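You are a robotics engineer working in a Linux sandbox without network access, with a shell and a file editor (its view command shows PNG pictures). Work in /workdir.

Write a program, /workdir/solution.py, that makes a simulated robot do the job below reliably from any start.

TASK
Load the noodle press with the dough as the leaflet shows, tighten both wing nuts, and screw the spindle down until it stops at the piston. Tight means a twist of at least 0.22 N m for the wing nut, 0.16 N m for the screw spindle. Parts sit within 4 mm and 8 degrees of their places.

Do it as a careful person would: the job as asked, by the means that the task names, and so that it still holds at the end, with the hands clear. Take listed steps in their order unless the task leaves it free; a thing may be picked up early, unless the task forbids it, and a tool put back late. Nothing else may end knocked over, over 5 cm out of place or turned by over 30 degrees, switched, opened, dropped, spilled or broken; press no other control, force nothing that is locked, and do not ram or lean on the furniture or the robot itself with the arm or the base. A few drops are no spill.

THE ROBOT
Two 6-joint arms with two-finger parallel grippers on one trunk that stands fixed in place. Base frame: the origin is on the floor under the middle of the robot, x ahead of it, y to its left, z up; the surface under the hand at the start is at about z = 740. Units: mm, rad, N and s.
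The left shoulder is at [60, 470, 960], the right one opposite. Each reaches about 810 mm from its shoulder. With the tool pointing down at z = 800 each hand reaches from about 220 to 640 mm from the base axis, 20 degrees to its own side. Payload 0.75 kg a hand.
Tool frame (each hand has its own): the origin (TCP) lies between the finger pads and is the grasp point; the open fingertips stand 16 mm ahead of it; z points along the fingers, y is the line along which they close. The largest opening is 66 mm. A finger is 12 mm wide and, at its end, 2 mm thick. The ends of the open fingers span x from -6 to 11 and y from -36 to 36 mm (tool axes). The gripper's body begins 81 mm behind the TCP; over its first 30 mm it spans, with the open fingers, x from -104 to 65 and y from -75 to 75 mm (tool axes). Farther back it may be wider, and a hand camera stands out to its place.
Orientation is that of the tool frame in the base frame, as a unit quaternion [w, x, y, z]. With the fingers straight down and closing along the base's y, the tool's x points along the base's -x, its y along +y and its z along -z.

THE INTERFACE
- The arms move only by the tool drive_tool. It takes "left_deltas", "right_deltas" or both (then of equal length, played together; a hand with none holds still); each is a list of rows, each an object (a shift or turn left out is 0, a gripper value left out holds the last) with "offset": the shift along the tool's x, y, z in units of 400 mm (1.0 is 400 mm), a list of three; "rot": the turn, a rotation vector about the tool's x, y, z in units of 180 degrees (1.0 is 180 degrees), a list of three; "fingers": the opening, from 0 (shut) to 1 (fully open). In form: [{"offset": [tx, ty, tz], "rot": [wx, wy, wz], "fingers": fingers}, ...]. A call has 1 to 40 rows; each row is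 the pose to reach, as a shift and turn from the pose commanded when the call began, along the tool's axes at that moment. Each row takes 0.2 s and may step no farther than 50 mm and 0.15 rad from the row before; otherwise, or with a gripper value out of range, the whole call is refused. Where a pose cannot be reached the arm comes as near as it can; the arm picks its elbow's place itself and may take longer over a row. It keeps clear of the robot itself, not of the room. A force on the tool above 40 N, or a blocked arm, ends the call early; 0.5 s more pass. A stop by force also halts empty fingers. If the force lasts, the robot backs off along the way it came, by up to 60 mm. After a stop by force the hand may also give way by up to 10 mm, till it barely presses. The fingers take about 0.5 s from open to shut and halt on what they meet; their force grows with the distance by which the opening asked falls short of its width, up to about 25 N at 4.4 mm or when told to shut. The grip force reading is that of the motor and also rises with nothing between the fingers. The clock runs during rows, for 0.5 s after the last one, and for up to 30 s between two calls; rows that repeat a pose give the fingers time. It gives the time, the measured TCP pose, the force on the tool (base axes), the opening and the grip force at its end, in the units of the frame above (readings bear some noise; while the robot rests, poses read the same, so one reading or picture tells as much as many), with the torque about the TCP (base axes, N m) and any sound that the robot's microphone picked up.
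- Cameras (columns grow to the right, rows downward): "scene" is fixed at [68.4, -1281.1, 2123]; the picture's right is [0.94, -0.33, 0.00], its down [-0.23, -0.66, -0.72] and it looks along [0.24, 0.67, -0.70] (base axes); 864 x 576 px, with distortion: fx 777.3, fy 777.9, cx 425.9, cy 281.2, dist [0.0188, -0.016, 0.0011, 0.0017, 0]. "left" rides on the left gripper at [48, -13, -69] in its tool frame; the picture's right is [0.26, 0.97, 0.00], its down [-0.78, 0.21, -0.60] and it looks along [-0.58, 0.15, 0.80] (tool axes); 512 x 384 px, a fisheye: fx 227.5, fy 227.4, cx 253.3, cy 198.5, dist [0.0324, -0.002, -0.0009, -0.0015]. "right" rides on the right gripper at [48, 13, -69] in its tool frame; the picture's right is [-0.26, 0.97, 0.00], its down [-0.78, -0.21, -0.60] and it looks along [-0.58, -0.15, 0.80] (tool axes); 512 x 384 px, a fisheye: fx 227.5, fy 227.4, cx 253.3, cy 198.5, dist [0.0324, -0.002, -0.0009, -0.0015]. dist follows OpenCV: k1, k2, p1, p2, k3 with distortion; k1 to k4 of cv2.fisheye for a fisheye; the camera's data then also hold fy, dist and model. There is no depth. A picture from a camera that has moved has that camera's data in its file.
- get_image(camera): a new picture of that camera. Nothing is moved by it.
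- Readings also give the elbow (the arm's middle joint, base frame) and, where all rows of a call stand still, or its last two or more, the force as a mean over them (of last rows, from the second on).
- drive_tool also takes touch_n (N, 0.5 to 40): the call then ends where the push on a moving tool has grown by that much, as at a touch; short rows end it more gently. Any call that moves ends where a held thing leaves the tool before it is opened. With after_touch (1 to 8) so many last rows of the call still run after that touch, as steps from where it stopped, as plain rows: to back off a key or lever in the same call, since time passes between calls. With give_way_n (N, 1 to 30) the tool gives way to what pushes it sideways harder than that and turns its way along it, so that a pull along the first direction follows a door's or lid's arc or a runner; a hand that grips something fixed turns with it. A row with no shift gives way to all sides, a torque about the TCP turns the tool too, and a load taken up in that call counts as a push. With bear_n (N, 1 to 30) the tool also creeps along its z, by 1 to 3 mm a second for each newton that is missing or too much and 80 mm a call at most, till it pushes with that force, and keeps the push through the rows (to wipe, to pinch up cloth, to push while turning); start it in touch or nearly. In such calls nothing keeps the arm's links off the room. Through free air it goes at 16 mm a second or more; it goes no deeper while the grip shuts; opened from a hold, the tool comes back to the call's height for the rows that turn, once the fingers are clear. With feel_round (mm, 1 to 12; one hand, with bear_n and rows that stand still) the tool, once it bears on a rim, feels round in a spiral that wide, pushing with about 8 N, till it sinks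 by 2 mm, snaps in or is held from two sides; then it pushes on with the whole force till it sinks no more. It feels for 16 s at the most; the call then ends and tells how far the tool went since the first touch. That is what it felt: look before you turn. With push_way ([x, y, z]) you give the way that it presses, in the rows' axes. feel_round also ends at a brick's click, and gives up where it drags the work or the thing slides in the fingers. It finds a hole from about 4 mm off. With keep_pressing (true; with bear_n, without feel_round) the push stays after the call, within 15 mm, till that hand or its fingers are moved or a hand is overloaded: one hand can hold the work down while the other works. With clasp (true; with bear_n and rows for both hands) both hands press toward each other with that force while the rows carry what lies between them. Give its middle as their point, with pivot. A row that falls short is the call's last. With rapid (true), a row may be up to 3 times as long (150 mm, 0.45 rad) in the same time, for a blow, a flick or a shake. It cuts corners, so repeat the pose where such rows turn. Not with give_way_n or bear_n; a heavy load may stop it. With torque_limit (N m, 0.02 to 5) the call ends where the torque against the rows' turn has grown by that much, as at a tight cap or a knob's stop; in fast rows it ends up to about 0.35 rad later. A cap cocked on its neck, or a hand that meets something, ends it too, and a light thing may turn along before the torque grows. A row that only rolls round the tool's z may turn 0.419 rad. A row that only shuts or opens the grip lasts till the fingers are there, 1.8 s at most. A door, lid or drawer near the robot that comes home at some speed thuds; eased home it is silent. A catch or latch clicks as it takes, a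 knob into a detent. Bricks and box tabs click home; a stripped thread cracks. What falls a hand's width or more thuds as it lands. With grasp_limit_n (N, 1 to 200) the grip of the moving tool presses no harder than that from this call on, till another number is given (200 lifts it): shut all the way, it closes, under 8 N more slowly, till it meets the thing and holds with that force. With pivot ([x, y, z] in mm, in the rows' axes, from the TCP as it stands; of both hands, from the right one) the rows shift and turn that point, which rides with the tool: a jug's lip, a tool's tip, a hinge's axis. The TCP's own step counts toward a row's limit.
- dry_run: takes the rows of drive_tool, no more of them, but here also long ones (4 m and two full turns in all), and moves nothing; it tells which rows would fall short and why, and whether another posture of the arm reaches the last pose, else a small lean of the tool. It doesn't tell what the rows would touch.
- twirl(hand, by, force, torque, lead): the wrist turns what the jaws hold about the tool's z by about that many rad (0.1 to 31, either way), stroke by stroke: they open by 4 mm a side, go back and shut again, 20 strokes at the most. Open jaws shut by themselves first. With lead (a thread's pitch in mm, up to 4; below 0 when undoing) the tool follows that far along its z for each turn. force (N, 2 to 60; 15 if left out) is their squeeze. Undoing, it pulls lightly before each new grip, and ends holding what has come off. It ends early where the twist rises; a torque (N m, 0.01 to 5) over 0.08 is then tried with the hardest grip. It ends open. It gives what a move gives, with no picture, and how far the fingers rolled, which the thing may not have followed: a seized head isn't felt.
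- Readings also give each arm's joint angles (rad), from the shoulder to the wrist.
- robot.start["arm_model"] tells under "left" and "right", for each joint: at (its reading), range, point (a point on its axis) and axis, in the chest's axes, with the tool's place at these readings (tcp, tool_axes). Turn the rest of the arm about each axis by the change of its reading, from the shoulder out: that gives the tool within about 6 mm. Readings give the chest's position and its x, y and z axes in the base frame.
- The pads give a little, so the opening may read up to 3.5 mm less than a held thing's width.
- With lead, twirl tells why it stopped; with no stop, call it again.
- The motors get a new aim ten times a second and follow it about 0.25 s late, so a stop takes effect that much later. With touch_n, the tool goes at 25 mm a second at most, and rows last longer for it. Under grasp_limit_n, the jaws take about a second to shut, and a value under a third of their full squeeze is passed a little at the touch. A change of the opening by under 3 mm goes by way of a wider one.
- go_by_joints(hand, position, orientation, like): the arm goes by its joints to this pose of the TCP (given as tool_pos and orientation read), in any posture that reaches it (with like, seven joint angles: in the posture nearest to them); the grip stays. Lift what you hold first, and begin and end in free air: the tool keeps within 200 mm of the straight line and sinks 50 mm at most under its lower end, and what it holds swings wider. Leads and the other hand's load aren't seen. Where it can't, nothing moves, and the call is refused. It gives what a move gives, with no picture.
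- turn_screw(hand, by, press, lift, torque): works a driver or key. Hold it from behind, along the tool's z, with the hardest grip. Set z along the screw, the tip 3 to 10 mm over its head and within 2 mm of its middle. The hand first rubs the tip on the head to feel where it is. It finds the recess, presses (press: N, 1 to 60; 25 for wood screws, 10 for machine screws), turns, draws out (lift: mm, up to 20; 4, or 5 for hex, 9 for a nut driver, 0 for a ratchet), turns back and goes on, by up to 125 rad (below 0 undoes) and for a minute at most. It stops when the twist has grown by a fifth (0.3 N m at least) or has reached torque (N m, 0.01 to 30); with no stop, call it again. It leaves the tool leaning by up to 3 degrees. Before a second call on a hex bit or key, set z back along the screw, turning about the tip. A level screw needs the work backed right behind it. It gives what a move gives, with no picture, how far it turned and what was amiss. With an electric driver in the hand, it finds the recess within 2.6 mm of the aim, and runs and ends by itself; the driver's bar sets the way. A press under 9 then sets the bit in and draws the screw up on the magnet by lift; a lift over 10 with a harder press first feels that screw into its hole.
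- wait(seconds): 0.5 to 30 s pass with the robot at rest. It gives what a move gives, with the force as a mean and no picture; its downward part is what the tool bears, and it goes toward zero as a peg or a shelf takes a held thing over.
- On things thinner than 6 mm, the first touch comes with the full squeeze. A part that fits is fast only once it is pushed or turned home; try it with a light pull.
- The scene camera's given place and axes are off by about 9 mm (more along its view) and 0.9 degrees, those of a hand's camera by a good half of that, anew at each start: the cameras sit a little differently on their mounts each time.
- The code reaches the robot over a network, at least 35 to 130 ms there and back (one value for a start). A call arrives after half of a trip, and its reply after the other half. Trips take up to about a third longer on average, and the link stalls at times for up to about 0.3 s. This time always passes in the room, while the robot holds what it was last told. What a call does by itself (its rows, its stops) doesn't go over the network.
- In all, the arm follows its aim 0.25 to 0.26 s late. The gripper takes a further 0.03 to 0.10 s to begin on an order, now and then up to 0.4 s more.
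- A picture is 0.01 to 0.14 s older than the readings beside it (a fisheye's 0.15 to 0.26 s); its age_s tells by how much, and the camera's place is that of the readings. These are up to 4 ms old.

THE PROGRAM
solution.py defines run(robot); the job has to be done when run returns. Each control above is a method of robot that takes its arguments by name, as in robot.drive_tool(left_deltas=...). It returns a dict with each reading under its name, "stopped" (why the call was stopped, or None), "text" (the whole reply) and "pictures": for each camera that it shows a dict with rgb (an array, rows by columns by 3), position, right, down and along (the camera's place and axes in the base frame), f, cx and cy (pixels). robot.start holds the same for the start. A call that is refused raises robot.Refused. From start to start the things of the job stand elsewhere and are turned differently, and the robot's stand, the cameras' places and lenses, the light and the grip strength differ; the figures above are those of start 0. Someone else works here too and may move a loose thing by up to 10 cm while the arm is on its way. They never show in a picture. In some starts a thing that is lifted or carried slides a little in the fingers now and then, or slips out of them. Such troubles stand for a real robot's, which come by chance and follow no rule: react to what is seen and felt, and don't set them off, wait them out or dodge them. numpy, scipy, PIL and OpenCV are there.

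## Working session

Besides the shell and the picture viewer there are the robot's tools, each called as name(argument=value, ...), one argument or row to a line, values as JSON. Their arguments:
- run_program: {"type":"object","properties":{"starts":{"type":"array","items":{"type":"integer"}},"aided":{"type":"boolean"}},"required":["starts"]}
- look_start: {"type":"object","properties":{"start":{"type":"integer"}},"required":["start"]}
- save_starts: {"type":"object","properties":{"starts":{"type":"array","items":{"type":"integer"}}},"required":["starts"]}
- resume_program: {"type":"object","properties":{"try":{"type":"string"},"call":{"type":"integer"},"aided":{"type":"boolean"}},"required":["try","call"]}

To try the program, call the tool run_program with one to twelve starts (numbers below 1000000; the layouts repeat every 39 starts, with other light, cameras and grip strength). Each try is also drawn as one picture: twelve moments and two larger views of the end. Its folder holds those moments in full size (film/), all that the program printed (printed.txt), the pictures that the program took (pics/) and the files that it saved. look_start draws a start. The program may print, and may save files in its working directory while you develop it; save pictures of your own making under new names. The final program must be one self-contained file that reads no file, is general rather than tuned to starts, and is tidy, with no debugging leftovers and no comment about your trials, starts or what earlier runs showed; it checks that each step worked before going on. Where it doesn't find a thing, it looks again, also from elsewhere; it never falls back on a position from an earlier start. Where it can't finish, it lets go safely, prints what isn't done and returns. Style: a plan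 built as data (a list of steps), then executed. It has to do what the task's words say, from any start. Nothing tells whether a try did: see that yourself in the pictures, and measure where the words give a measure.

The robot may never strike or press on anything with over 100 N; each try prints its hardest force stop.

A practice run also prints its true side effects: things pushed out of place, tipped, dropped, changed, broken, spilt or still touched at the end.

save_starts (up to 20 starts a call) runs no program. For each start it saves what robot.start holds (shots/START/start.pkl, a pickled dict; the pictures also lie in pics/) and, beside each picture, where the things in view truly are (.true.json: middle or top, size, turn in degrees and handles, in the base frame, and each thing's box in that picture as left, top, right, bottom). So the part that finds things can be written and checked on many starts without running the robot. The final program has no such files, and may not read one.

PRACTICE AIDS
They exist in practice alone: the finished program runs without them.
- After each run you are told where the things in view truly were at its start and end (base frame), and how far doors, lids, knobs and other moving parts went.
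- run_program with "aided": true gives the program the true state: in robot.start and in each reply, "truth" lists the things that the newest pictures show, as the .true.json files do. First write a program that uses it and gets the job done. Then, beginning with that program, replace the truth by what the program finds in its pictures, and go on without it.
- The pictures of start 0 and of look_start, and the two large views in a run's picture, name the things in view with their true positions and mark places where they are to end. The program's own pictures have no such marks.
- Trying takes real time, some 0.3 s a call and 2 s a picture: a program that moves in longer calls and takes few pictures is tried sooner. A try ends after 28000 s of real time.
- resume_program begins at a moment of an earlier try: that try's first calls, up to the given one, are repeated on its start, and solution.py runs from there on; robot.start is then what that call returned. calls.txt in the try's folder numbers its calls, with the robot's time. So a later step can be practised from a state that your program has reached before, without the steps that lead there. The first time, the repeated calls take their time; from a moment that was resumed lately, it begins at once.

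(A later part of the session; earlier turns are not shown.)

```bash
cd /workdir; cat world.py; for f in geo kin est parts arm find world plan job; do diff -u bak4/$f.py $f.py; done
```

```text
from geo import *
from kin import *
from est import *
from parts import *
from find import *
from arm import *


# ---------------------------------------------------------------- what is known to be where

# The share of a thing's outline that has to fit: to count as seen, and to leave no doubt in a search.
SURE, SURE_OF_DOUGH, CLEAR = 0.4, 0.28, 0.58
LIES_IN = {'disc': ('block', 'saucer'), 'spindle': ('block',)}

# How far a held part may have moved in the fingers: hardly at all, a little, or much.
FIRM = (0.4, 0.25, 0.4, 0.003, 0.004, 0.004)
HOLD_DOUBTS = np.array([FIRM, (0.5, 0.25, 3, 0.008, 0.03, 0.04), (2.5, 0.4, 3, 0.03, 0.06, 0.05)])
DISC_DOUBTS = np.array([FIRM, (0.3, 0.25, 2, 0.06, 0.06, 0.004), (1.2, 0.4, 3, 0.08, 0.1, 0.004)])


class World:
    """The things found so far: those on the table, those that ride on the stand, and the one in a hand."""

    def __init__(self, estimate):
        self.estimate, self.slots, self.riders, self.last_seen, self.edge = estimate, {}, {}, {}, GRID_X[0]
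        self.fallen, self.hand, self.held, self.grip, self.hold, self.first_hold = set(), None, None, None, None, None

    def at(self, name):
        if name in self.riders:
            return self.at('stand') @ self.riders[name]
        if name not in self.slots:
            raise Misplaced('the %s is missing' % name)
        return self.estimate.pose(self.slots[name])

    def things(self):
        return {name: self.at(name) for name in (*self.slots, *(self.riders if 'stand' in self.slots else ()))}

    def forget(self, name):
        self.slots.pop(name, None)
        self.riders.pop(name, None)
        self.fallen.discard(name)

    def mistrust(self, name):
        """Note that a thing has to be looked for anew; till it is found, the hands still keep clear of where it was."""
        self.last_seen.update(self.things())
        self.forget(name)

    def lose(self, name, why='is not where it was'):
        self.mistrust(name)
        raise Misplaced('the %s %s' % (name, why))

    def obstacles(self):
        return {name: pose for name, pose in {**self.last_seen, **self.things()}.items() if name != self.held}

    def expect_at(self, name, pose, shift, spin):
        """Take a thing to rest within about shift and spin of this pose, whatever was seen of it before."""
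        lift, tilt = (min(shift / 2, 1.0), min(spin, 0.04)) if name in self.fallen else (0.3, 0.002)
        spin = 0.001 if name in ROUND and name not in self.fallen else spin
        doubt = np.array([shift, shift, lift, tilt, tilt, spin])
        self.slots[name] = self.estimate.add(pose, doubt, self.slots.get(name))

    def scene(self, view, *skip):
        """The fingers and the known things, in a view's camera frame."""
        back, mount = inverse(self.estimate.camera(view)), inverse(self.estimate.mount(view.hand))
        scene = [(SHAPES[kind_of(name)], back @ pose) for name, pose in self.things().items() if name not in skip]
        if self.hand == view.hand and self.held not in skip:
            scene.append((SHAPES[kind_of(self.held)], mount @ self.hold))
        return scene + [(fingers_shape(view.width), mount)]

    def model(self, view, name):
        """The solids by which a thing is known, and the rest of the scene; the fastened bar counts with the stand."""
        if name == 'stand' and {'bar', 'nut 1', 'nut 2'} <= self.riders.keys():
            bar = [Placed(solid, self.riders['bar']) for solid in SHAPES['bar']]
            return SHAPES[name] + bar, self.scene(view, name, 'bar')
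        return (IN_SHADE if name in self.fallen else SHAPES)[kind_of(name)], self.scene(view, name, 'saucer')

    def glimpse(self, view, name):
        """A thing's pose in a view's camera frame, near where it is expected; how well it fits, and how exact it is."""
        (pose, spread), (solids, others) = self.estimate.expect(view, self.slots[name]), self.model(view, name)
        return hunt(view.picture, solids, pose, spread, others)

    def sight(self, view, name):
        """Look for a thing on the table, take in what is seen, and give how well it fits."""
        seen, share, information = self.glimpse(view, name)
        if share > SURE:
            self.estimate.note(view, self.slots[name], seen, information)
        return share

    def find_on(self, view, name, carrier, pose, pivot, doubts):
        """A thing's pose on its carrier, or None, and whether it has moved: a wider doubt has to fit clearly better.

        The carrier's pose is in the camera's frame; the doubts are along the thing's own axes, and about the pivot.
        """
        guess, scene = carrier @ pose, self.scene(view, name)
        spread = block_diag(guess[:3, :3], guess[:3, :3])
        spread[:3, 3:] = np.cross(guess[:3, :3].T, guess[:3, 3] - carry(carrier, pivot)).T
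        best, least, moved = None, SURE_OF_DOUGH if name == 'dough' else SURE, False
        for count, doubt in enumerate(doubts):
            seen, share, _ = hunt(view.picture, IN_SHADE[kind_of(name)], guess, spread * doubt, scene)
            if share > least:
                best, moved = inverse(carrier) @ seen, count > 0
            least = max(least + 0.03 * (best is not None), share + 0.065 + 0.03 * count)
            if least > 0.87:
                break
        return best, moved

    def take_hold(self, hand, name, grip, hold):
        self.forget(name)
        self.hand, self.held, self.grip, self.hold, self.first_hold = hand, name, grip, hold, hold

    def sight_held(self, view):
        tool, doubts = inverse(self.estimate.mount(view.hand)), DISC_DOUBTS if self.held == 'disc' else HOLD_DOUBTS
        doubts = doubts[:, [1, 0, 2, 4, 3, 5]] if self.grip.crosswise else doubts
        hold, moved = self.find_on(view, self.held, tool, self.first_hold, (4, 0, 8), doubts)
        if hold is not None:
            self.hold, self.first_hold = hold, hold if moved else self.first_hold
        return hold is not None

    def sight_rider(self, view, name, spin):
        doubts = [(0.25, 0.25, 0.5, 0.004, 0.004, spin), (0.7, 0.7, 1.5, 0.025, 0.025, 2 * spin),
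                  (2, 2, 4, 0.06, 0.06, 4 * spin)]
        stand, pose = inverse(self.estimate.camera(view)) @ self.at('stand'), self.riders[name]
        pose, _ = self.find_on(view, name, stand, pose, pose[:3, 3], doubts)
        if pose is None or (name in ROUND and not self.in_its_colour(view, name, stand @ pose)):
            return False
        self.riders[name] = pose
        return True

    def in_its_colour(self, view, name, pose):
        """Whether a view has the colour of a round part, brass or dough, at this pose in the camera's frame."""
        picture = view.picture
        pixels = picture.pixels(carry(pose, SKINS[name] * [0.7, 0.7, 1]))
        own, others = (cast(scene, np.zeros(3), picture.rays(pixels))[0]
                       for scene in ([(SHAPES[name], pose)], self.scene(view, name)))
        colours = picture.sample(pixels[picture.inside(pixels) & (own < others)])
        return len(colours) > 10 and (np.median(colours @ YELLOW / (colours @ GREY + 8)) < 0.47) == (name == 'dough')

    def shown(self, view, name):
        """How many points of a thing's outline a view should show."""
        solids, others = self.model(view, name)
        return len(Edges(view.picture, solids, inverse(self.estimate.camera(view)) @ self.at(name), others).points)

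    def best_views(self, views, name):
        """The views in the order of how much of a thing's outline they should show, and how large."""
        return sorted(views, key=lambda view: -self.shown(view, name) / np.linalg.norm(
            gap(self.estimate.camera(view), self.at(name))[:3]))

    def sights(self, views, *skip):
        """What the views show beside the known things; before those to skip, other stuffs than their own count too."""
        sights = []
        for view in views:
            camera, clear = self.estimate.camera(view), unhidden(view.picture, self.scene(view, *skip))
            like = likeness(view.picture, camera, clear)
            like[WOOD] *= unhidden(view.picture, self.scene(view))
            sights.append((view.picture, camera, clear, like))
        return sights

    def off_leaflet(self):
        """The cells of the grid that are clear of the leaflet, whose print and edges look like small parts."""
        if 'leaflet' not in self.slots:
            return np.ones(GRID.shape[:2], bool)
        return (np.abs(carry(inverse(self.at('leaflet')), GRID)[..., :2] - [10, 0]) > [115, 240]).any(axis=-1)

    def free_cells(self, kind):
        """The cells of the grid where a thing of this kind may be: on the table, near enough, and not in another."""
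        near = np.min([np.linalg.norm(GRID - shoulder(hand) * [1, 1, 0], axis=-1) for hand in SIDE], axis=0)
        far = 950 if kind == 'leaflet' else 790
        free = (GRID[..., 0] > self.edge + 8) & (np.abs(GRID[..., 1]) < 660) & (near < far) & self.off_leaflet()
        for name, pose in self.things().items():
            if kind_of(name) in ('barrel', 'dough', 'piston', 'nut'):
                free &= np.linalg.norm(GRID[..., :2] - pose[:2, 3], axis=-1) > 36
        return free

    def guesses(self, name, views):
        """Poses that the views suggest for a thing, the likeliest first, with a score and how unusual a rest it is.

        A part that is lost may also lie on the table, or lean on other things near its last place.
        """
        kind, last = kind_of(name), self.last_seen.get(name)
        layer, free = layers_in(self.sights(views, *LIES_IN.get(kind, ()))), self.free_cells(kind)

        def doubtfulness(guess):
            return (0 if last is None else np.linalg.norm(gap(guess[0], last)[:2]) / 2000) - guess[1]

        def likeliest(rests, cells, lifts, count):
            return sorted((guess for rest, period in rests
                           for guess in likely_poses(layer, kind, rest, period, cells, count, lifts)), key=doubtfulness)

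        for pose, score in likeliest(RESTS[kind], free, [0], 16)[:16]:
            yield self.centred(name, pose, views) if kind == 'nut' else pose, score, 0
        if last is not None and name == 'stand':
            yield last, 0.3, 0
        if last is None or kind not in FALLEN:
            return
        for pose, score in likeliest(FALLEN[kind], free, [0], 4)[:40]:
            yield self.refined(name, pose, (6, 6, 0.3, 0.01, 0.01, 0.15), views), score, 1
        layer = layers_in(self.sights(views, 'block', 'saucer', *['stand'] * (kind not in ('nut', 'spindle'))))
        top = 200 if np.linalg.norm(gap(self.obstacles()['stand'], last)[:2]) < 110 else 40
        near = (np.linalg.norm(GRID[..., :2] - last[:2, 3], axis=-1) < 110) & self.off_leaflet()
        for pose, score in likeliest(any_rests(kind), near, np.arange(0, top, LAYER), 3)[:24]:
            yield self.refined(name, pose, (6, 6, 6, 0.1, 0.1, 0.1), views), score, 2

    def centred(self, name, pose, views):
        """A rough pose of a standing thing, moved to where it fits one of the views best."""
        self.expect_at(name, pose, 4.5, 0.2)
        view, (seen, *_) = max(((view, self.glimpse(view, name)) for view in self.best_views(views, name)[:3]),
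                               key=lambda entry: entry[1][1])
        seen = self.estimate.camera(view) @ seen
        return upright(*seen[:2, 3], TABLE, yaw_of(seen))

    def refined(self, name, pose, doubt, views):
        self.expect_at(name, pose, 3, 0.08)
        shots = [(view.picture, self.estimate.camera(view), IN_SHADE[kind_of(name)], self.model(view, name)[1])
                 for view in self.best_views(views, name)[:4]]
        for _ in range(2):
            pose, _ = fit_all(shots, pose, np.array(doubt), pose)
        return pose

    def find(self, name, views, checks=None):
        """Search for a thing in some views and prove it in the checks; gives how well it fits, or 0 if not found."""
        checks, lost = checks or views, name in self.last_seen

        def suppose(pose, unusual, exact):
            self.fallen |= {name} if unusual else set()
            self.expect_at(name, pose, *((0.7, 0.015) if unusual or exact else (10 if name == 'leaflet' else 4, 0.08)))
            return self.best_views(checks, name)[:5 if lost else 3]

        self.forget(name)
        best, found, proof = SURE + 0.15, None, 0.0
        for pose, score, unusual in self.guesses(name, views):
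            share = np.mean([self.glimpse(view, name)[1] * min(self.shown(view, name) / 50, 1)
                             for view in suppose(pose, unusual, kind_of(name) == 'nut')])
            merit = share + (0.15 - 0.04 * unusual + 0.1 * score if lost else 0.5 * score)
            self.forget(name)
            if merit > best and share > SURE * lost:
                best, found, proof = merit, (pose, unusual), share
            if share > (0.85 if lost else 0.7):
                break
        for view in suppose(*found, False)[:3] if found else ():
            self.sight(view, name)
        return proof
--- bak4/world.py	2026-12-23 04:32:16.098955816 +0000
+++ world.py	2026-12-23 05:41:12.204342247 +0000
@@ -8,7 +8,8 @@
 
 # ---------------------------------------------------------------- what is known to be where
 
-SURE, SURE_OF_DOUGH = 0.4, 0.28
+# The share of a thing's outline that has to fit: to count as seen, and to leave no doubt in a search.
+SURE, SURE_OF_DOUGH, CLEAR = 0.4, 0.28, 0.58
 LIES_IN = {'disc': ('block', 'saucer'), 'spindle': ('block',)}
 
 # How far a held part may have moved in the fingers: hardly at all, a little, or much.
@@ -39,10 +40,13 @@
         self.riders.pop(name, None)
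         self.fallen.discard(name)
 
-    def lose(self, name, why='is not where it was'):
+    def mistrust(self, name):
         """Note that a thing has to be looked for anew; till it is found, the hands still keep clear of where it was."""
         self.last_seen.update(self.things())
         self.forget(name)
+
+    def lose(self, name, why='is not where it was'):
+        self.mistrust(name)
         raise Misplaced('the %s %s' % (name, why))
 
     def obstacles(self):
@@ -70,11 +74,15 @@
             return SHAPES[name] + bar, self.scene(view, name, 'bar')
         return (IN_SHADE if name in self.fallen else SHAPES)[kind_of(name)], self.scene(view, name, 'saucer')
 
-    def sight(self, view, name, least=SURE):
-        """Look for a thing on the table near where it is expected, take in what is seen, and give how well it fits."""
+    def glimpse(self, view, name):
+        """A thing's pose in a view's camera frame, near where it is expected; how well it fits, and how exact it is."""
         (pose, spread), (solids, others) = self.estimate.expect(view, self.slots[name]), self.model(view, name)
-        seen, share, information = hunt(view.picture, solids, pose, spread, others)
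-        if share > least:
+        return hunt(view.picture, solids, pose, spread, others)
+
+    def sight(self, view, name):
+        """Look for a thing on the table, take in what is seen, and give how well it fits."""
+        seen, share, information = self.glimpse(view, name)
+        if share > SURE:
             self.estimate.note(view, self.slots[name], seen, information)
         return share
 
@@ -147,11 +155,17 @@
             sights.append((view.picture, camera, clear, like))
         return sights
 
+    def off_leaflet(self):
+        """The cells of the grid that are clear of the leaflet, whose print and edges look like small parts."""
+        if 'leaflet' not in self.slots:
+            return np.ones(GRID.shape[:2], bool)
+        return (np.abs(carry(inverse(self.at('leaflet')), GRID)[..., :2] - [10, 0]) > [115, 240]).any(axis=-1)
+
     def free_cells(self, kind):
         """The cells of the grid where a thing of this kind may be: on the table, near enough, and not in another."""
         near = np.min([np.linalg.norm(GRID - shoulder(hand) * [1, 1, 0], axis=-1) for hand in SIDE], axis=0)
         far = 950 if kind == 'leaflet' else 790
-        free = (GRID[..., 0] > self.edge + 8) & (np.abs(GRID[..., 1]) < 660) & (near < far)
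+        free = (GRID[..., 0] > self.edge + 8) & (np.abs(GRID[..., 1]) < 660) & (near < far) & self.off_leaflet()
         for name, pose in self.things().items():
             if kind_of(name) in ('barrel', 'dough', 'piston', 'nut'):
                 free &= np.linalg.norm(GRID[..., :2] - pose[:2, 3], axis=-1) > 36
@@ -172,7 +186,8 @@
             return sorted((guess for rest, period in rests
                            for guess in likely_poses(layer, kind, rest, period, cells, count, lifts)), key=doubtfulness)
 
-        yield from ((pose, score, 0) for pose, score in likeliest(RESTS[kind], free, [0], 16)[:16])
+        for pose, score in likeliest(RESTS[kind], free, [0], 16)[:16]:
+            yield self.centred(name, pose, views) if kind == 'nut' else pose, score, 0
         if last is not None and name == 'stand':
             yield last, 0.3, 0
         if last is None or kind not in FALLEN:
@@ -181,10 +196,18 @@
             yield self.refined(name, pose, (6, 6, 0.3, 0.01, 0.01, 0.15), views), score, 1
         layer = layers_in(self.sights(views, 'block', 'saucer', *['stand'] * (kind not in ('nut', 'spindle'))))
         top = 200 if np.linalg.norm(gap(self.obstacles()['stand'], last)[:2]) < 110 else 40
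-        near = np.linalg.norm(GRID[..., :2] - last[:2, 3], axis=-1) < 110
+        near = (np.linalg.norm(GRID[..., :2] - last[:2, 3], axis=-1) < 110) & self.off_leaflet()
         for pose, score in likeliest(any_rests(kind), near, np.arange(0, top, LAYER), 3)[:24]:
             yield self.refined(name, pose, (6, 6, 6, 0.1, 0.1, 0.1), views), score, 2
 
+    def centred(self, name, pose, views):
+        """A rough pose of a standing thing, moved to where it fits one of the views best."""
+        self.expect_at(name, pose, 4.5, 0.2)
+        view, (seen, *_) = max(((view, self.glimpse(view, name)) for view in self.best_views(views, name)[:3]),
+                               key=lambda entry: entry[1][1])
+        seen = self.estimate.camera(view) @ seen
+        return upright(*seen[:2, 3], TABLE, yaw_of(seen))
+
     def refined(self, name, pose, doubt, views):
         self.expect_at(name, pose, 3, 0.08)
         shots = [(view.picture, self.estimate.camera(view), IN_SHADE[kind_of(name)], self.model(view, name)[1])
@@ -194,25 +217,25 @@
         return pose
 
     def find(self, name, views, checks=None):
-        """Search for a thing in some views and prove it in the checks; gives whether it was found."""
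+        """Search for a thing in some views and prove it in the checks; gives how well it fits, or 0 if not found."""
         checks, lost = checks or views, name in self.last_seen
 
-        def suppose(pose, unusual):
+        def suppose(pose, unusual, exact):
             self.fallen |= {name} if unusual else set()
-            self.expect_at(name, pose, *((0.7, 0.015) if unusual else (10 if name == 'leaflet' else 3, 0.08)))
+            self.expect_at(name, pose, *((0.7, 0.015) if unusual or exact else (10 if name == 'leaflet' else 4, 0.08)))
             return self.best_views(checks, name)[:5 if lost else 3]
 
         self.forget(name)
-        best, found = SURE + 0.15, None
+        best, found, proof = SURE + 0.15, None, 0.0
         for pose, score, unusual in self.guesses(name, views):
-            share = np.mean([self.sight(view, name, 1) * min(self.shown(view, name) / 50, 1)
-                             for view in suppose(pose, unusual)])
+            share = np.mean([self.glimpse(view, name)[1] * min(self.shown(view, name) / 50, 1)
+                             for view in suppose(pose, unusual, kind_of(name) == 'nut')])
             merit = share + (0.15 - 0.04 * unusual + 0.1 * score if lost else 0.5 * score)
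             self.forget(name)
             if merit > best and share > SURE * lost:
-                best, found = merit, (pose, unusual)
+                best, found, proof = merit, (pose, unusual), share
             if share > (0.85 if lost else 0.7):
                 break
-        for view in suppose(*found)[:3] if found else ():
+        for view in suppose(*found, False)[:3] if found else ():
             self.sight(view, name)
-        return bool(found)
+        return proof
--- bak4/job.py	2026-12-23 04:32:16.098991376 +0000
+++ job.py	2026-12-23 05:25:45.485418627 +0000
@@ -114,9 +114,10 @@
         self.find_stand(views)
         self.home = world.slots['stand']
         world.edge = table_edge(world.sights(views, 'stand'), world.at('stand')[0, 3] - 70)
-        for name in TO_FIND:
-            world.find(name, views)
+        shares = {name: world.find(name, views) for name in TO_FIND}
         for name in SEATS:
+            if shares[name] < CLEAR:
+                world.mistrust(name)
             self.locate(name)
 
     def views_round(self, pose, distance):
@@ -126,19 +127,22 @@
         return self.views_from(hand, viewpoints(self.room(), hand, place, distance, 0.42))
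 
     def locate(self, name):
-        """Look for a thing that is missing: first round where it was last seen, then all over the table.
+        """Look for a missing thing: round where it was last seen, and all over the table if that leaves a doubt.
 
         A nut is so small that it takes a closer look to tell how it lies.
         """
-        world = self.world
+        world, views = self.world, []
         if name in world.things():
             return
         if name == 'stand':
             return self.find_stand(self.overview((-20, 0, 30)))
         for near in (True, False) if name in world.last_seen else (False,):
-            views = self.views_round(world.last_seen[name], 220.0) if near else self.overview((-20, 0, 30))
-            if views and world.find(name, views) and (
-                    kind_of(name) != 'nut' or world.find(name, views + self.views_round(world.at(name), 70.0))):
+            views += self.views_round(world.last_seen[name], 220.0) if near else self.overview((-20, 0, 30))
+            share = world.find(name, views) if views else 0.0
+            if share and kind_of(name) == 'nut':
+                views += self.views_round(world.at(name), 70.0)
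+                share = world.find(name, views)
+            if share > CLEAR * near:
                 return
         raise Trouble('the %s is not to be seen' % name)
 
```

```bash
cd /workdir; cat job.py | head -520
```

```text
from geo import *
from kin import *
from est import *
from parts import *
from arm import *
from find import *
from world import *
from plan import *


# ---------------------------------------------------------------- the job

# Places of the left hand for a look over the table (x, y, z, yaw, lean); the right hand mirrors them.
SURVEY = ((330, 330, 1050, 0, 0), (540, 330, 1045, 0, 0.25), (470, 130, 1045, 1.05, 0.2),
          (430, 170, 1045, -0.17, 0.2), (340, 120, 1050, -0.26, 0), (430, 90, 1050, -1.48, 0.1))
TO_FIND = ('barrel', 'dough', 'disc', 'spindle', 'block', 'bar', 'piston', 'saucer', 'leaflet', 'nut 1', 'nut 2')
MOST_LEAD = np.array([8, 8, 0, 0, 0, 0.14])
OFFSETS = lattice((shift_of(X), 4, 33), (shift_of(Y), 4, 33))[:, :3]

# For each thread: the fingertips' height on its hub and the leeway in that, the opening and the lift between strokes,
# the part's height when it is home, and the twist that counts as tight.
Thread = namedtuple('Thread', 'pitch tips leeway opening lift end twist')
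THREADS = {'nut': Thread(1.25, 200.0, 2.3, 52, 0, 195, 0.37), 'spindle': Thread(1.75, 254, 4.0, 44, 33, 177, 0.28)}
STROKE_END, WRIST_END = 1.1, 2.9


def other(hand):
    return 'left' if hand == 'right' else 'right'


def rest_pose(hand):
    return pointing((330, 380 * SIDE[hand], 1050), 0)


class Job:
    def __init__(self, robot):
        self.told = {hand: inverse(read_pose(robot.start, hand)) @ Picture(robot.start['pictures'][hand]).told
                     for hand in SIDE}
        self.estimate = Estimate(self.told)
        self.body, self.world = Body(robot, self.estimate), World(self.estimate)
        self.resting, self.tight, self.home = set(), set(), None

    # ------------------------------------------------------------ moving

    def room(self):
        return Room(self.world.obstacles())

    def route(self, hand, end):
        world, body = self.world, self.body
        load = carry(world.hold, SKINS[kind_of(world.held)]) if world.hand == hand else None
        body.arms[hand].trim[:] = 0
        if body.arms[hand].adrift:
            body.anchor(hand)
        self.resting.discard(hand)
        body.follow({hand: plan_route(self.room(), hand, body.aimed(hand), end, body.width(hand), load) + [end]})

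    def rest(self, hand):
        if hand not in self.resting:
            self.route(hand, rest_pose(hand))
            self.resting.add(hand)

    def travel(self, hand, end):
        self.rest(other(hand))
        self.route(hand, end)

    def open(self, hand, opening=OPEN):
        if abs(self.body.width(hand) - opening) > 2:
            self.body.grip([hand], opening)

    def rise(self, hand, height=RISE):
        self.body.line(hand, lifted(self.body.aimed(hand), height), 9.0)

    # ------------------------------------------------------------ looking

    def find_cameras(self):
        """See where each hand's camera sits, from the fingers wide open and half shut."""
        body = self.body
        body.grip(SIDE, 32)
        narrow = {hand: body.look(hand) for hand in SIDE}
        body.grip(SIDE, OPEN)
        for hand in SIDE:
            wide = body.look(hand) if self.resting else body.first_views[hand]
            tool, share = find_mount([wide, narrow[hand]], inverse(self.told[hand]))
            if share < SURE:
                self.clear()
                raise Trouble('the fingers of the %s hand are not to be made out' % hand)
            self.estimate.set_mount(hand, inverse(tool))

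    def views_from(self, hand, poses):
        views = []
        for pose in poses:
            self.travel(hand, pose)
            self.open(hand)
            views.append(self.body.look(hand))
        return views

    def overview(self, shift=(0, 0, 0)):
        return [view for hand, side in SIDE.items() for view in self.views_from(hand, [
            pointing(np.array([x, side * y, z]) + shift, side * yaw, lean, bearing(hand, (x, side * y)))
            for x, y, z, yaw, lean in SURVEY])]

    def find_stand(self, views):
        world, count = self.world, len(SURVEY)
        if not any(world.find('stand', [views[k]], views) for k in (count - 1, -1, 3, count + 3)):
            raise Trouble('the stand is not to be seen')
        for view in world.best_views(views, 'stand')[:9]:
            world.sight(view, 'stand')

    def survey(self):
        """Look over the table, learn the arms' errors from the stand, and find all the things."""
        world = self.world
        self.clear()
        views = self.overview((-30, 0, 20) if world.slots else (0, 0, 0))
        self.find_stand(views)
        self.home = world.slots['stand']
        world.edge = table_edge(world.sights(views, 'stand'), world.at('stand')[0, 3] - 70)
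        shares = {name: world.find(name, views) for name in TO_FIND}
        for name in SEATS:
            if shares[name] < CLEAR:
                world.mistrust(name)
            self.locate(name)

    def views_round(self, pose, distance):
        """Views of a place on the table from several sides, by the nearer hand."""
        place = np.r_[pose[:2, 3], TABLE]
        hand = min(SIDE, key=lambda hand: np.linalg.norm(place - shoulder(hand)))
        return self.views_from(hand, viewpoints(self.room(), hand, place, distance, 0.42))

    def locate(self, name):
        """Look for a missing thing: round where it was last seen, and all over the table if that leaves a doubt.

        A nut is so small that it takes a closer look to tell how it lies.
        """
        world, views = self.world, []
        if name in world.things():
            return
        if name == 'stand':
            return self.find_stand(self.overview((-20, 0, 30)))
        for near in (True, False) if name in world.last_seen else (False,):
            views += self.views_round(world.last_seen[name], 220.0) if near else self.overview((-20, 0, 30))
            share = world.find(name, views) if views else 0.0
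            if share and kind_of(name) == 'nut':
                views += self.views_round(world.at(name), 70.0)
                share = world.find(name, views)
            if share > CLEAR * near:
                return
        raise Trouble('the %s is not to be seen' % name)

    def confirm(self, view, name, shift):
        """Take in where a thing on the table is now, unless it is hidden; it is lost if not near its last place."""
        world, pose = self.world, self.world.at(name)
        if world.shown(view, name) < 12:
            return
        for doubt in (shift, 3 * shift):
            world.expect_at(name, pose, doubt, doubt / (100 if name == 'stand' else 40))
            if world.sight(view, name) > SURE:
                return
        world.lose(name)

    def check_hold(self, view):
        if not self.world.sight_held(view):
            raise Trouble('the %s is not to be made out in the fingers' % self.world.held)

    def line_up(self, hand):
        view = self.body.look(hand)
        if self.world.hand == hand:
            self.check_hold(view)
        if self.world.shown(view, 'stand') > 60:
            self.confirm(view, 'stand', 1.5)
        return view

    def vantage(self, hand, pose):
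        """A pose over the press; or one beside it, if from there the fingers and their load hide less of the stand."""
        def shown(option):
            return world.shown(self.body.imagine(hand, option), 'stand')

        world, room = self.world, self.room()
        if shown(pose) > 85:
            return pose
        ways = [k * way for way in (pose[:3, 1], np.cross(pose[:3, 1], Z)) for k in (-45, 45)]
        return max([pose] + [option for option in (nudge(pose, shift_of(way + 15 * Z)) for way in ways)
                             if room.merit(hand, [option], self.body.width(hand)) > 7
                             and room.round(carry(option @ world.hold, SKINS[kind_of(world.held)])) > 12], key=shown)

    # ------------------------------------------------------------ taking and placing

    def take(self, name, plan):
        """Take a part up from where it lies."""
        world, body, hand, grip = self.world, self.body, plan.hand, plan.grip
        if hand is None:
            world.lose(name, 'lies where no hand can take hold of it')
        pose = world.at(name) @ plan.turn
        world.riders.pop(name, None)
        world.expect_at(name, pose, 1, 0.001)

        def target():
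            return off_table(world.at(name) @ plan.grasp, grip.floor)

        self.travel(hand, lifted(target(), RISE))
        self.open(hand, grip.opening)
        self.confirm(body.look(hand), name, 3.5)
        body.settle(hand, target(), 2.5, 2.0, RISE - 5)
        self.confirm(body.look(hand), name, 1.5)
        miss = gap(body.tool(hand), target())
        if math.hypot(*miss[:2]) > 2.2 or abs(miss[2]) > 1.8:
            body.settle(hand, target(), 1.8, 1.5)
        if name == 'disc' and pose[2, 3] < TABLE + 10:
            body.touch_down(hand)
        hold = squared(inverse(body.tool(hand)) @ world.at(name), grip)
        body.grip([hand], 0, grip.force)
        if not grip.width - 5 < body.width(hand) < grip.width + 3:
            body.grip([hand], grip.opening)
            world.lose(name)
        hold[1, 3] -= carry(hold, Z * (grip.tips + 5))[1]
        world.take_hold(hand, name, grip, hold)
        self.rise(hand)
        self.check_hold(body.look(hand))

    def fetch(self, name):
        """Take a part so that it can be fitted; if no hand can, first move the stand, or the part to a better place."""
        world = self.world
        plan = plan_carry(world.things(), name)
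        at_hand = bool(plan.hand or plan_carry(world.things(), name, to_seat=False).hand)
        if not at_hand or (name == 'disc' and plan.merit < 0):
            if corners := plan_way_aside(world.things(), world.riders, world.edge, name, at_hand):
                self.slide(corners)
                plan = plan_carry(world.things(), name)
        if plan.hand is None or (kind_of(name) == 'nut' and plan.grip.crosswise):
            self.take(name, plan_carry(world.things(), name, LAST_RESORT, to_seat=False))
            self.set_down()
            plan = plan_carry(world.things(), name)
        self.take(name, plan)

    def let_go(self):
        """Open the fingers and draw them off; gives the hand and where the part was let go."""
        world, body, hand, grip = self.world, self.body, self.world.hand, self.world.grip
        pose = body.tool(hand) @ world.hold
        body.grip([hand], grip.release)
        if body.width(hand) < (grip.width + grip.release) / 2:
            body.grip([hand], 0, grip.force)
            raise Trouble('the fingers have no room to open')
        world.hand = world.held = None
        return hand, pose

    def set_down(self, keep_off=None):
        """Stand the held part on the table: well aside of some points, or else where it can be taken to be fitted.

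        Where the hold doesn't allow that, it is let go on the table aslant, to rock upright or to lie there.
        """
        world, hand, name, things = self.world, self.world.hand, self.world.held, self.world.things()
        for slant in (0, 0.3, -0.3, 0.8, -0.8, 1.57, -1.57, 2.1, -2.1):
            if places := list(itertools.islice(free_places(world.obstacles(), name, hand, world.hold, slant, world.edge,
                                                           200 if keep_off is None else 400, keep_off), 25)):
                break
        else:
            raise Trouble('there is no free place for the ' + name)
        place, tool = next((entry for entry in places if keep_off is None and SEATS[name].on in things
                            and plan_carry({**things, name: entry[0]}, name, 2.0).hand), places[0])
        pose = tool @ world.hold
        self.travel(hand, lifted(tool, RISE))
        world.sight_held(self.body.look(hand))
        self.body.settle(hand, lifted(pose, -1) @ inverse(world.hold), 6.0, 2.5, RISE - 5)
        self.let_go()
        world.expect_at(name, place, 2, 0.05)
        self.rise(hand)
        self.confirm(self.body.look(hand), name, 2.5)

    def empty_hands(self):
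        if self.world.held:
            self.set_down()

    def insert(self, name):
        """Bring the held part over its seat and lower it in; where it stands on the rim, lift it and try beside."""
        world, body, hand, seat = self.world, self.body, self.world.hand, SEATS[name]
        planned = world.hold
        merit, yaw = plan_put(self.room(), world.things(), name, hand, world.grip, planned)
        if merit < -2:
            raise Trouble('the %s is held so that it cannot be fitted' % name)

        def part(height, aside=0 * Z):
            slip = 0 if name == 'bar' else yaw_of(inverse(planned) @ world.hold)
            return nudge(seat_pose(world.things(), name, height, yaw + slip), shift_of(aside))

        def tool(height, aside=0 * Z):
            return part(height, aside) @ inverse(world.hold)

        over = tool(seat.entry + 25)
        lookout = self.vantage(hand, over)
        self.travel(hand, lookout)
        self.line_up(hand)
        if lookout is not over:
            self.travel(hand, tool(seat.entry + 25))
        above, bias, spread = max(seat.entry, seat.release) + 9, np.zeros(3), np.linalg.norm(OFFSETS, axis=1)
        chance = np.exp(-(spread / 0.8) ** 2 / 2) + 0.04 * np.exp(-(spread / 2.5) ** 2 / 2)
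        for count in range(18):
            if count % 3 == 0:
                body.alight(hand, tool(above))
                body.learn(hand, 0.5 if count == 0 else 0.2)
                self.line_up(hand)
            if seat.release > seat.entry:
                body.settle(hand, tool(seat.release), 0.7, 1.3, downward=4.0)
                return
            aim = OFFSETS[cv2.GaussianBlur(chance.reshape(33, 33), (0, 0), 2.5).argmax()]
            body.alight(hand, tool(seat.entry - 6.5, aim + bias), 15.0)
            reached = gap(body.tool(hand) @ world.hold, part(seat.entry))[:3]
            if reached[2] < -2.5:
                self.check_hold(body.look(hand))
                pose = body.tool(hand) @ world.hold
                if gap(pose, part(seat.entry))[2] < -2.5 and tilt_of(pose) < 0.1:
                    body.line(hand, tool(seat.release, aim + bias), 5.0)
                    return
            chance *= 1 - 0.85 * (np.linalg.norm(OFFSETS - reached * [1, 1, 0], axis=1) < seat.play)
            bias += 0.4 * (aim - reached) * [1, 1, 0]
            body.line(hand, lifted(body.aimed(hand), 15.0))
        raise Trouble('the %s does not go in' % name)

    def on_seat(self, name, height, like):
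        """A part's pose in the stand's frame when it is at that height on its seat, turned as in a given pose."""
        back = inverse(self.world.at('stand'))
        return back @ seat_pose(self.world.things(), name, height, yaw_of(back @ like))

    def sits(self, name, view, height):
        """Whether a view shows a part on its seat at about that height."""
        world, seat = self.world, SEATS[name]
        spin = 0.001 if name in ROUND else 0.005 if name == 'bar' else 0.08
        if not world.sight_rider(view, name, spin):
            return False
        pose, want = world.riders[name], self.on_seat(name, height, world.at(name))
        miss, blur = gap(pose, want), 2 if seat.on == 'barrel' else 1
        lean, aside = 0.25 if kind_of(name) in THREADS else 0.1 * blur, 1.2 if name == 'disc' else 2 * blur
        if math.hypot(*miss[:2]) > seat.play + aside or abs(miss[2]) > 3.5 * blur or tilt_of(pose) > lean:
            return False
        if kind_of(name) not in THREADS:
            world.riders[name] = nudge(want, shift_of(np.clip(miss[:3], -seat.play, seat.play) * [1, 1, 0]))
        return True

    def check_seat(self, name, height, proofs=1):
        """See in so many views that a part sits on its seat: from where the last hand is, and from other sides.

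        A disc that lies aslant looks level from some sides, so each view that shows it amiss calls for one more.
        """
        world, expected, amiss = self.world, self.world.riders[name], None
        hand = 'right' if 'left' in self.resting else 'left'
        for pose in [None] + viewpoints(self.room(), hand, world.at(name)[:3, 3], 110.0, 0.2):
            if pose is not None:
                self.travel(hand, pose)
                self.open(hand)
            world.riders[name] = expected
            if self.sits(name, self.line_up(hand), height):
                proofs -= 1
            elif world.riders[name] is not expected:
                amiss, proofs = world.riders[name], proofs + (name == 'disc')
            if not proofs:
                return
        if amiss is None:
            world.lose(name)
        world.riders[name] = amiss
        raise Misplaced('the %s does not sit right' % name)

    def off_seat(self, name):
        """How far a part's middle is from where it belongs."""
        middle, seated = SKINS[kind_of(name)].mean(axis=0), seat_pose(self.world.things(), name, SEATS[name].rest, 0)
        return carry(self.world.at(name), middle) - carry(seated, middle)

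    def suppose_seated(self, name):
        seated = self.on_seat(name, SEATS[name].rest, self.world.at(name))
        self.world.forget(name)
        self.world.riders[name] = seated

    def press_flat(self, high):
        """With shut fingers, press down the high side of the disc that has lodged aslant in the ring."""
        world, body = self.world, self.body
        hand, poke = plan_poke(Room(world.things(), 'disc'), carry(world.at('stand'), Z * (LEDGE + 4)) + 21 * high)
        poke = inverse(world.at('stand')) @ poke
        self.travel(hand, lifted(world.at('stand') @ poke, 50))
        self.line_up(hand)
        body.grip([hand], 0, 15)
        body.settle(hand, lifted(world.at('stand') @ poke, 20), 1.0, 2.5)
        for height in (-3, -15, 50):
            body.line(hand, lifted(world.at('stand') @ poke, height), 4.0)
        self.open(hand)

    def has_fallen_home(self, name):
        """Whether a part has by itself come to sit on its seat; a disc that has lodged there is helped in."""
        world, rest = self.world, SEATS[name].rest
        if name in world.slots and abs(world.at(name)[2, 2]) > 0.99 and np.linalg.norm(self.off_seat(name)) < 4:
            self.suppose_seated(name)
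        if name in world.riders:
            with contextlib.suppress(Misplaced):
                self.check_seat(name, rest, 2)
                return True
        self.locate(name)
        miss = self.off_seat(name)
        if name != 'disc' or math.hypot(*miss[:2]) > 10 or not -4 < miss[2] < 14:
            return False
        self.press_flat(unit(miss * [1, 1, 0]))
        self.suppose_seated(name)
        self.check_seat(name, rest, 2)
        return True

    def load(self, name):
        """Bring a part to its seat on the press."""
        world, seat = self.world, SEATS[name]
        self.locate('stand')
        if world.held != name:
            self.locate(name)
            if self.has_fallen_home(name):
                return
            self.fetch(name)
        self.insert(name)
        hand, pose = self.let_go()
        world.riders[name] = self.on_seat(name, seat.rest, pose)
        self.rise(hand)
        self.check_seat(name, seat.rest)

    # ------------------------------------------------------------ sliding the press

    def slide(self, corners):
        """Take the stand by both posts and slide it along a way, bearing most of its weight."""
        world, body = self.world, self.body
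        grasps = plan_holds(world.things(), world.riders, corners)
        if grasps is None:
            raise Trouble('there is no room to take hold of the stand')
        for hand in SIDE:
            self.rest(hand)
            self.open(hand, POST_OPENING)
        for hand in SIDE:
            self.route(hand, world.at('stand') @ grasps[hand] @ frame(-Z * BACK_OFF))
            self.line_up(hand)
            body.line(hand, world.at('stand') @ grasps[hand], 9.0)
        corners = [world.at('stand'), *corners[1:]]
        body.grip(SIDE, 0)
        posts = {hand: carry(inverse(body.tool(hand)) @ corners[0], (0, side * STUD_SPACING, 135))
                 for hand, side in SIDE.items()}

        def felt():
            left, right = (carry(body.tool(hand), posts[hand]) for hand in SIDE)
            return upright(*(left + right)[:2] / 2, TABLE, math.atan2(right[0] - left[0], left[1] - right[1]))

        def pull(poses):
            body.follow({hand: [pose @ grasps[hand] for pose in poses + poses[-1:]] for hand in SIDE})

        try:
            if not all(9 < body.width(hand) < 17 for hand in SIDE):
                raise Trouble('the fingers have missed a post')
            borne, lead = [lifted(pose, 6) for pose in corners], np.zeros(6)
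            pull(slide_path(corners[:1] + borne[:1], 3.0) + slide_path(borne))
            for _ in range(4):
                miss = gap(felt(), corners[-1])
                if (math.hypot(*miss[:2]) < 2.5 and abs(miss[5]) < 0.035) or max(map(body.force, SIDE)) > 19:
                    break
                lead = np.clip(lead - np.clip(0.8 * miss, -MOST_LEAD / 2, MOST_LEAD / 2), -MOST_LEAD, MOST_LEAD)
                pull([nudge(borne[-1], lead)] * 2)
            pull([lifted(nudge(corners[-1], lead * height / 6), height) for height in (4, 2, 0)])
        finally:
            world.expect_at('stand', felt(), 3, 0.04)
            body.grip(SIDE, POST_OPENING)
            body.follow({hand: between(body.aimed(hand), body.aimed(hand) @ frame(-Z * BACK_OFF), 5) for hand in SIDE})
        for hand in SIDE:
            self.confirm(body.look(hand), 'stand', 3.0)

    def draw_near(self):
        """Slide the press to where the right hand can stand upright over the screws."""
        world = self.world
        self.empty_hands()
        for name in ('stand', *SMALL_PARTS, 'spindle'):
            self.locate(name)
        if in_screwing_reach(world.at('stand'), 4.0):
            return
        corners, blockers = plan_work_spot(world.things(), world.riders, world.edge)
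        if corners is None:
            raise Trouble('there is no free place for the press within reach')
        for name in blockers:
            self.take(name, plan_carry(world.things(), name, LAST_RESORT, ['right'], to_seat=False))
            self.set_down(swept(corners))
        self.slide(corners)
        if not in_screwing_reach(world.at('stand'), 4.0):
            raise Trouble('the press is not yet within reach')

    def push_home(self):
        """Slide the press back to where it stood."""
        world = self.world
        if self.home is None:
            return
        self.empty_hands()
        self.locate('stand')
        for slack in (4, 6, 15):
            home, things = self.estimate.pose(self.home), world.things()
            miss = gap(things['stand'], home)
            if math.hypot(*miss[:2]) < slack and abs(miss[5]) < slack / 60:
                return
            others = [name for name in world.slots if name != 'stand']
            ways = ways_between(things['stand'], home)
            self.slide(min(ways, key=lambda corners: len(in_the_way(things, others, corners))))

    # ------------------------------------------------------------ screwing

    def wrist(self):
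        return read_joints(self.body.reply, 'right')[5]

    def twist(self):
        return self.body.reply['right_wrist_torque'][2]

    def tighten(self, thread, idle):
        """Turn on in small steps with the hardest grip; gives whether the twist has become enough."""
        body = self.body
        body.grip(['right'], 0)
        while self.wrist() < WRIST_END:
            short = idle + thread.twist - self.twist()
            if short < 0:
                body.roll('right', -0.02)
                return True
            body.roll('right', float(np.clip(short / 2, 0.03, 0.12)))
        return False

    def screw_grasp(self, name, leaning=False):
        """The right hand's pose on the hub of a part, upright on its thread or leaning as seen, to begin a stroke."""
        part, tips = self.world.at(name), TABLE + THREADS[kind_of(name)].tips
        axis = part if leaning else seat_pose(self.world.things(), name, 0, 0)
        x, y, _ = carry(axis, Z * (tips + 8 - axis[2, 3]))
```

```bash
cd /workdir; sed -n '520,760p' job.py; ls runs | tail -8; ls runs/$(ls runs | tail -1) | head -30
```

```text
        x, y, _ = carry(axis, Z * (tips + 8 - axis[2, 3]))
        poses = [upright(x, y, tips, yaw_of(part) + half) @ pinch(0, 0, 0, pad=0.5) for half in (0, math.pi)]
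        best_start = STROKE_END - 0.75 * math.pi + self.estimate.offsets('right')[5]
        return min(poses, key=lambda pose: abs(joints_for('right', pose)[5] - best_start))

    def stroke(self, name, idles):
        """Grip a part's hub and turn it to the end of a stroke, or till it is tight; gives whether it is."""
        world, body, thread, first = self.world, self.body, THREADS[kind_of(name)], len(idles) == 1
        grasp = self.screw_grasp(name, first)
        miss = gap(body.tool('right'), grasp)
        if math.hypot(*miss[:2]) > 1.7 or abs(miss[2]) > thread.leeway or abs(miss[5]) > 0.25:
            body.settle('right', grasp, 1.2, 0.7 * thread.leeway, max(miss[2] - 4, 10))
        body.grip(['right'], 0, 15)
        if not 13 < body.width('right') < 22:
            raise Trouble('the fingers have missed the ' + name)
        if np.linalg.norm(gap(grasp, self.screw_grasp(name))[:2]) > 1.5:
            body.line('right', self.screw_grasp(name))
        start, before, tight = self.wrist(), world.at(name), False
        if body.roll('right', STROKE_END - start, torque_limit=0.12):
            tight = self.tighten(thread, np.median(idles))
        else:
            idles.append(self.twist())
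        turned = self.wrist() - start
        height = before[2, 3] - TABLE - thread.pitch * turned / (2 * math.pi)
        world.riders[name] = self.on_seat(name, height, nudge(before, spin_of(-turned * Z)))
        body.grip(['right'], thread.opening)
        return tight

    def screw(self, name):
        """Turn a part down its thread in half turns until it is tight."""
        world, body, hand, thread, idles = self.world, self.body, 'right', THREADS[kind_of(name)], [0.1]
        self.locate('stand')
        if name not in world.riders:
            self.load(name)
        elif name in self.tight:
            with contextlib.suppress(Misplaced):
                return self.check_seat(name, thread.end)
        self.travel(hand, lifted(self.screw_grasp(name), 35))
        self.open(hand, thread.opening)
        for count in range(26):
            if (count == 0 or count % 3 == 1) and not world.sight_rider(self.line_up(hand), name, 0.08):
                world.lose(name)
            if self.stroke(name, idles):
                self.tight.add(name)
                self.rise(hand)
                return self.check_seat(name, thread.end)
            if thread.lift or gap(body.tool(hand), self.screw_grasp(name))[2] < -thread.leeway:
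                self.rise(hand, max(thread.lift, 10))
            body.roll(hand, joints_for(hand, self.screw_grasp(name))[5] - joints_for(hand, body.aimed(hand))[5])
        raise Trouble('the %s does not become tight' % name)

    # ------------------------------------------------------------ ending and mending

    def clear(self):
        for hand in SIDE:
            self.rest(hand)

    def recover(self, trouble):
        """Take the hands off the work after a step has gone wrong, and note what has been let fall."""
        world, body = self.world, self.body
        if world.held and (isinstance(trouble, Slipped) or body.width(world.hand) < world.grip.width - 7):
            name, pose = world.held, body.tool(world.hand) @ world.hold
            world.last_seen[name], world.hand, world.held = upright(*pose[:2, 3], TABLE, yaw_of(pose)), None, None
            with contextlib.suppress(KeyError, Misplaced):
                seated = self.on_seat(name, SEATS[name].rest, pose)
                if np.linalg.norm(gap(world.at('stand') @ seated, pose)[:2]) < 10:
                    world.riders[name] = seated
        for hand in SIDE.keys() - self.resting:
            if world.hand != hand and (body.reply[hand + '_finger_force'] > 5 or body.width(hand) < 25):
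                body.grip([hand], min(max(body.width(hand) + 12, 34), OPEN))
            higher = lifted(body.aimed(hand), 25.0)
            if higher[2, 3] < 1035 and stretch(hand, higher) < 601:
                body.line(hand, higher, 9.0)

    def attempt(self, words, action, *arguments):
        """Do a step, with several tries; gives whether it is done."""
        trouble = None
        for count in range(9):
            try:
                if trouble:
                    self.recover(trouble)
                    if count > 1:
                        self.empty_hands()
                action(self, *arguments)
                return True
            except Exception as new:
                trouble = new
                print('While trying to %s: %s.' % (words, trouble))
        return False


PLAN = [
    ('find where the cameras sit on the hands', Job.find_cameras),
    ('find the press and its parts', Job.survey),
    ('lay the disc in the ring', Job.load, 'disc'),
    ('stand the barrel on the disc', Job.load, 'barrel'),
    ('put the dough into the barrel', Job.load, 'dough'),
    ('set the piston on the dough', Job.load, 'piston'),
    ('slide the press within reach for screwing', Job.draw_near),
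    ('lay the bridge bar on the posts', Job.load, 'bar'),
    ('set the first wing nut on its stud', Job.load, 'nut 1'),
    ('tighten the first wing nut', Job.screw, 'nut 1'),
    ('set the second wing nut on its stud', Job.load, 'nut 2'),
    ('tighten the second wing nut', Job.screw, 'nut 2'),
    ('set the spindle into the bar', Job.load, 'spindle'),
    ('screw the spindle down to the piston', Job.screw, 'spindle'),
]
ENDING = [
    ('slide the press back to its place', Job.push_home),
    ('take the hands clear', Job.clear),
]


def run(robot):
    """Work through the plan as far as it goes, and through the ending in any case."""
    job = Job(robot)
    undone = list(itertools.dropwhile(lambda step: job.attempt(*step), PLAN))
    undone += [step for step in ENDING if not job.attempt(*step)]
    if undone:
        print('Not done: %s.' % '; '.join(words for words, *_ in undone))
    else:
        print('The press is loaded, and the wing nuts and the spindle are tight.')
071_start237
071_start246
072_start452
072_start453
072_start454
072_start455
072_start456
072_start457
calls.txt
ck0.pkl
ck1.pkl
ck10.pkl
ck11.pkl
ck12.pkl
ck13.pkl
ck2.pkl
ck3.pkl
ck4.pkl
ck5.pkl
ck6.pkl
ck7.pkl
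ck8.pkl
ck9.pkl
film
film.png
log.pkl
pics
printed.txt
solution.py
trace.txt
```

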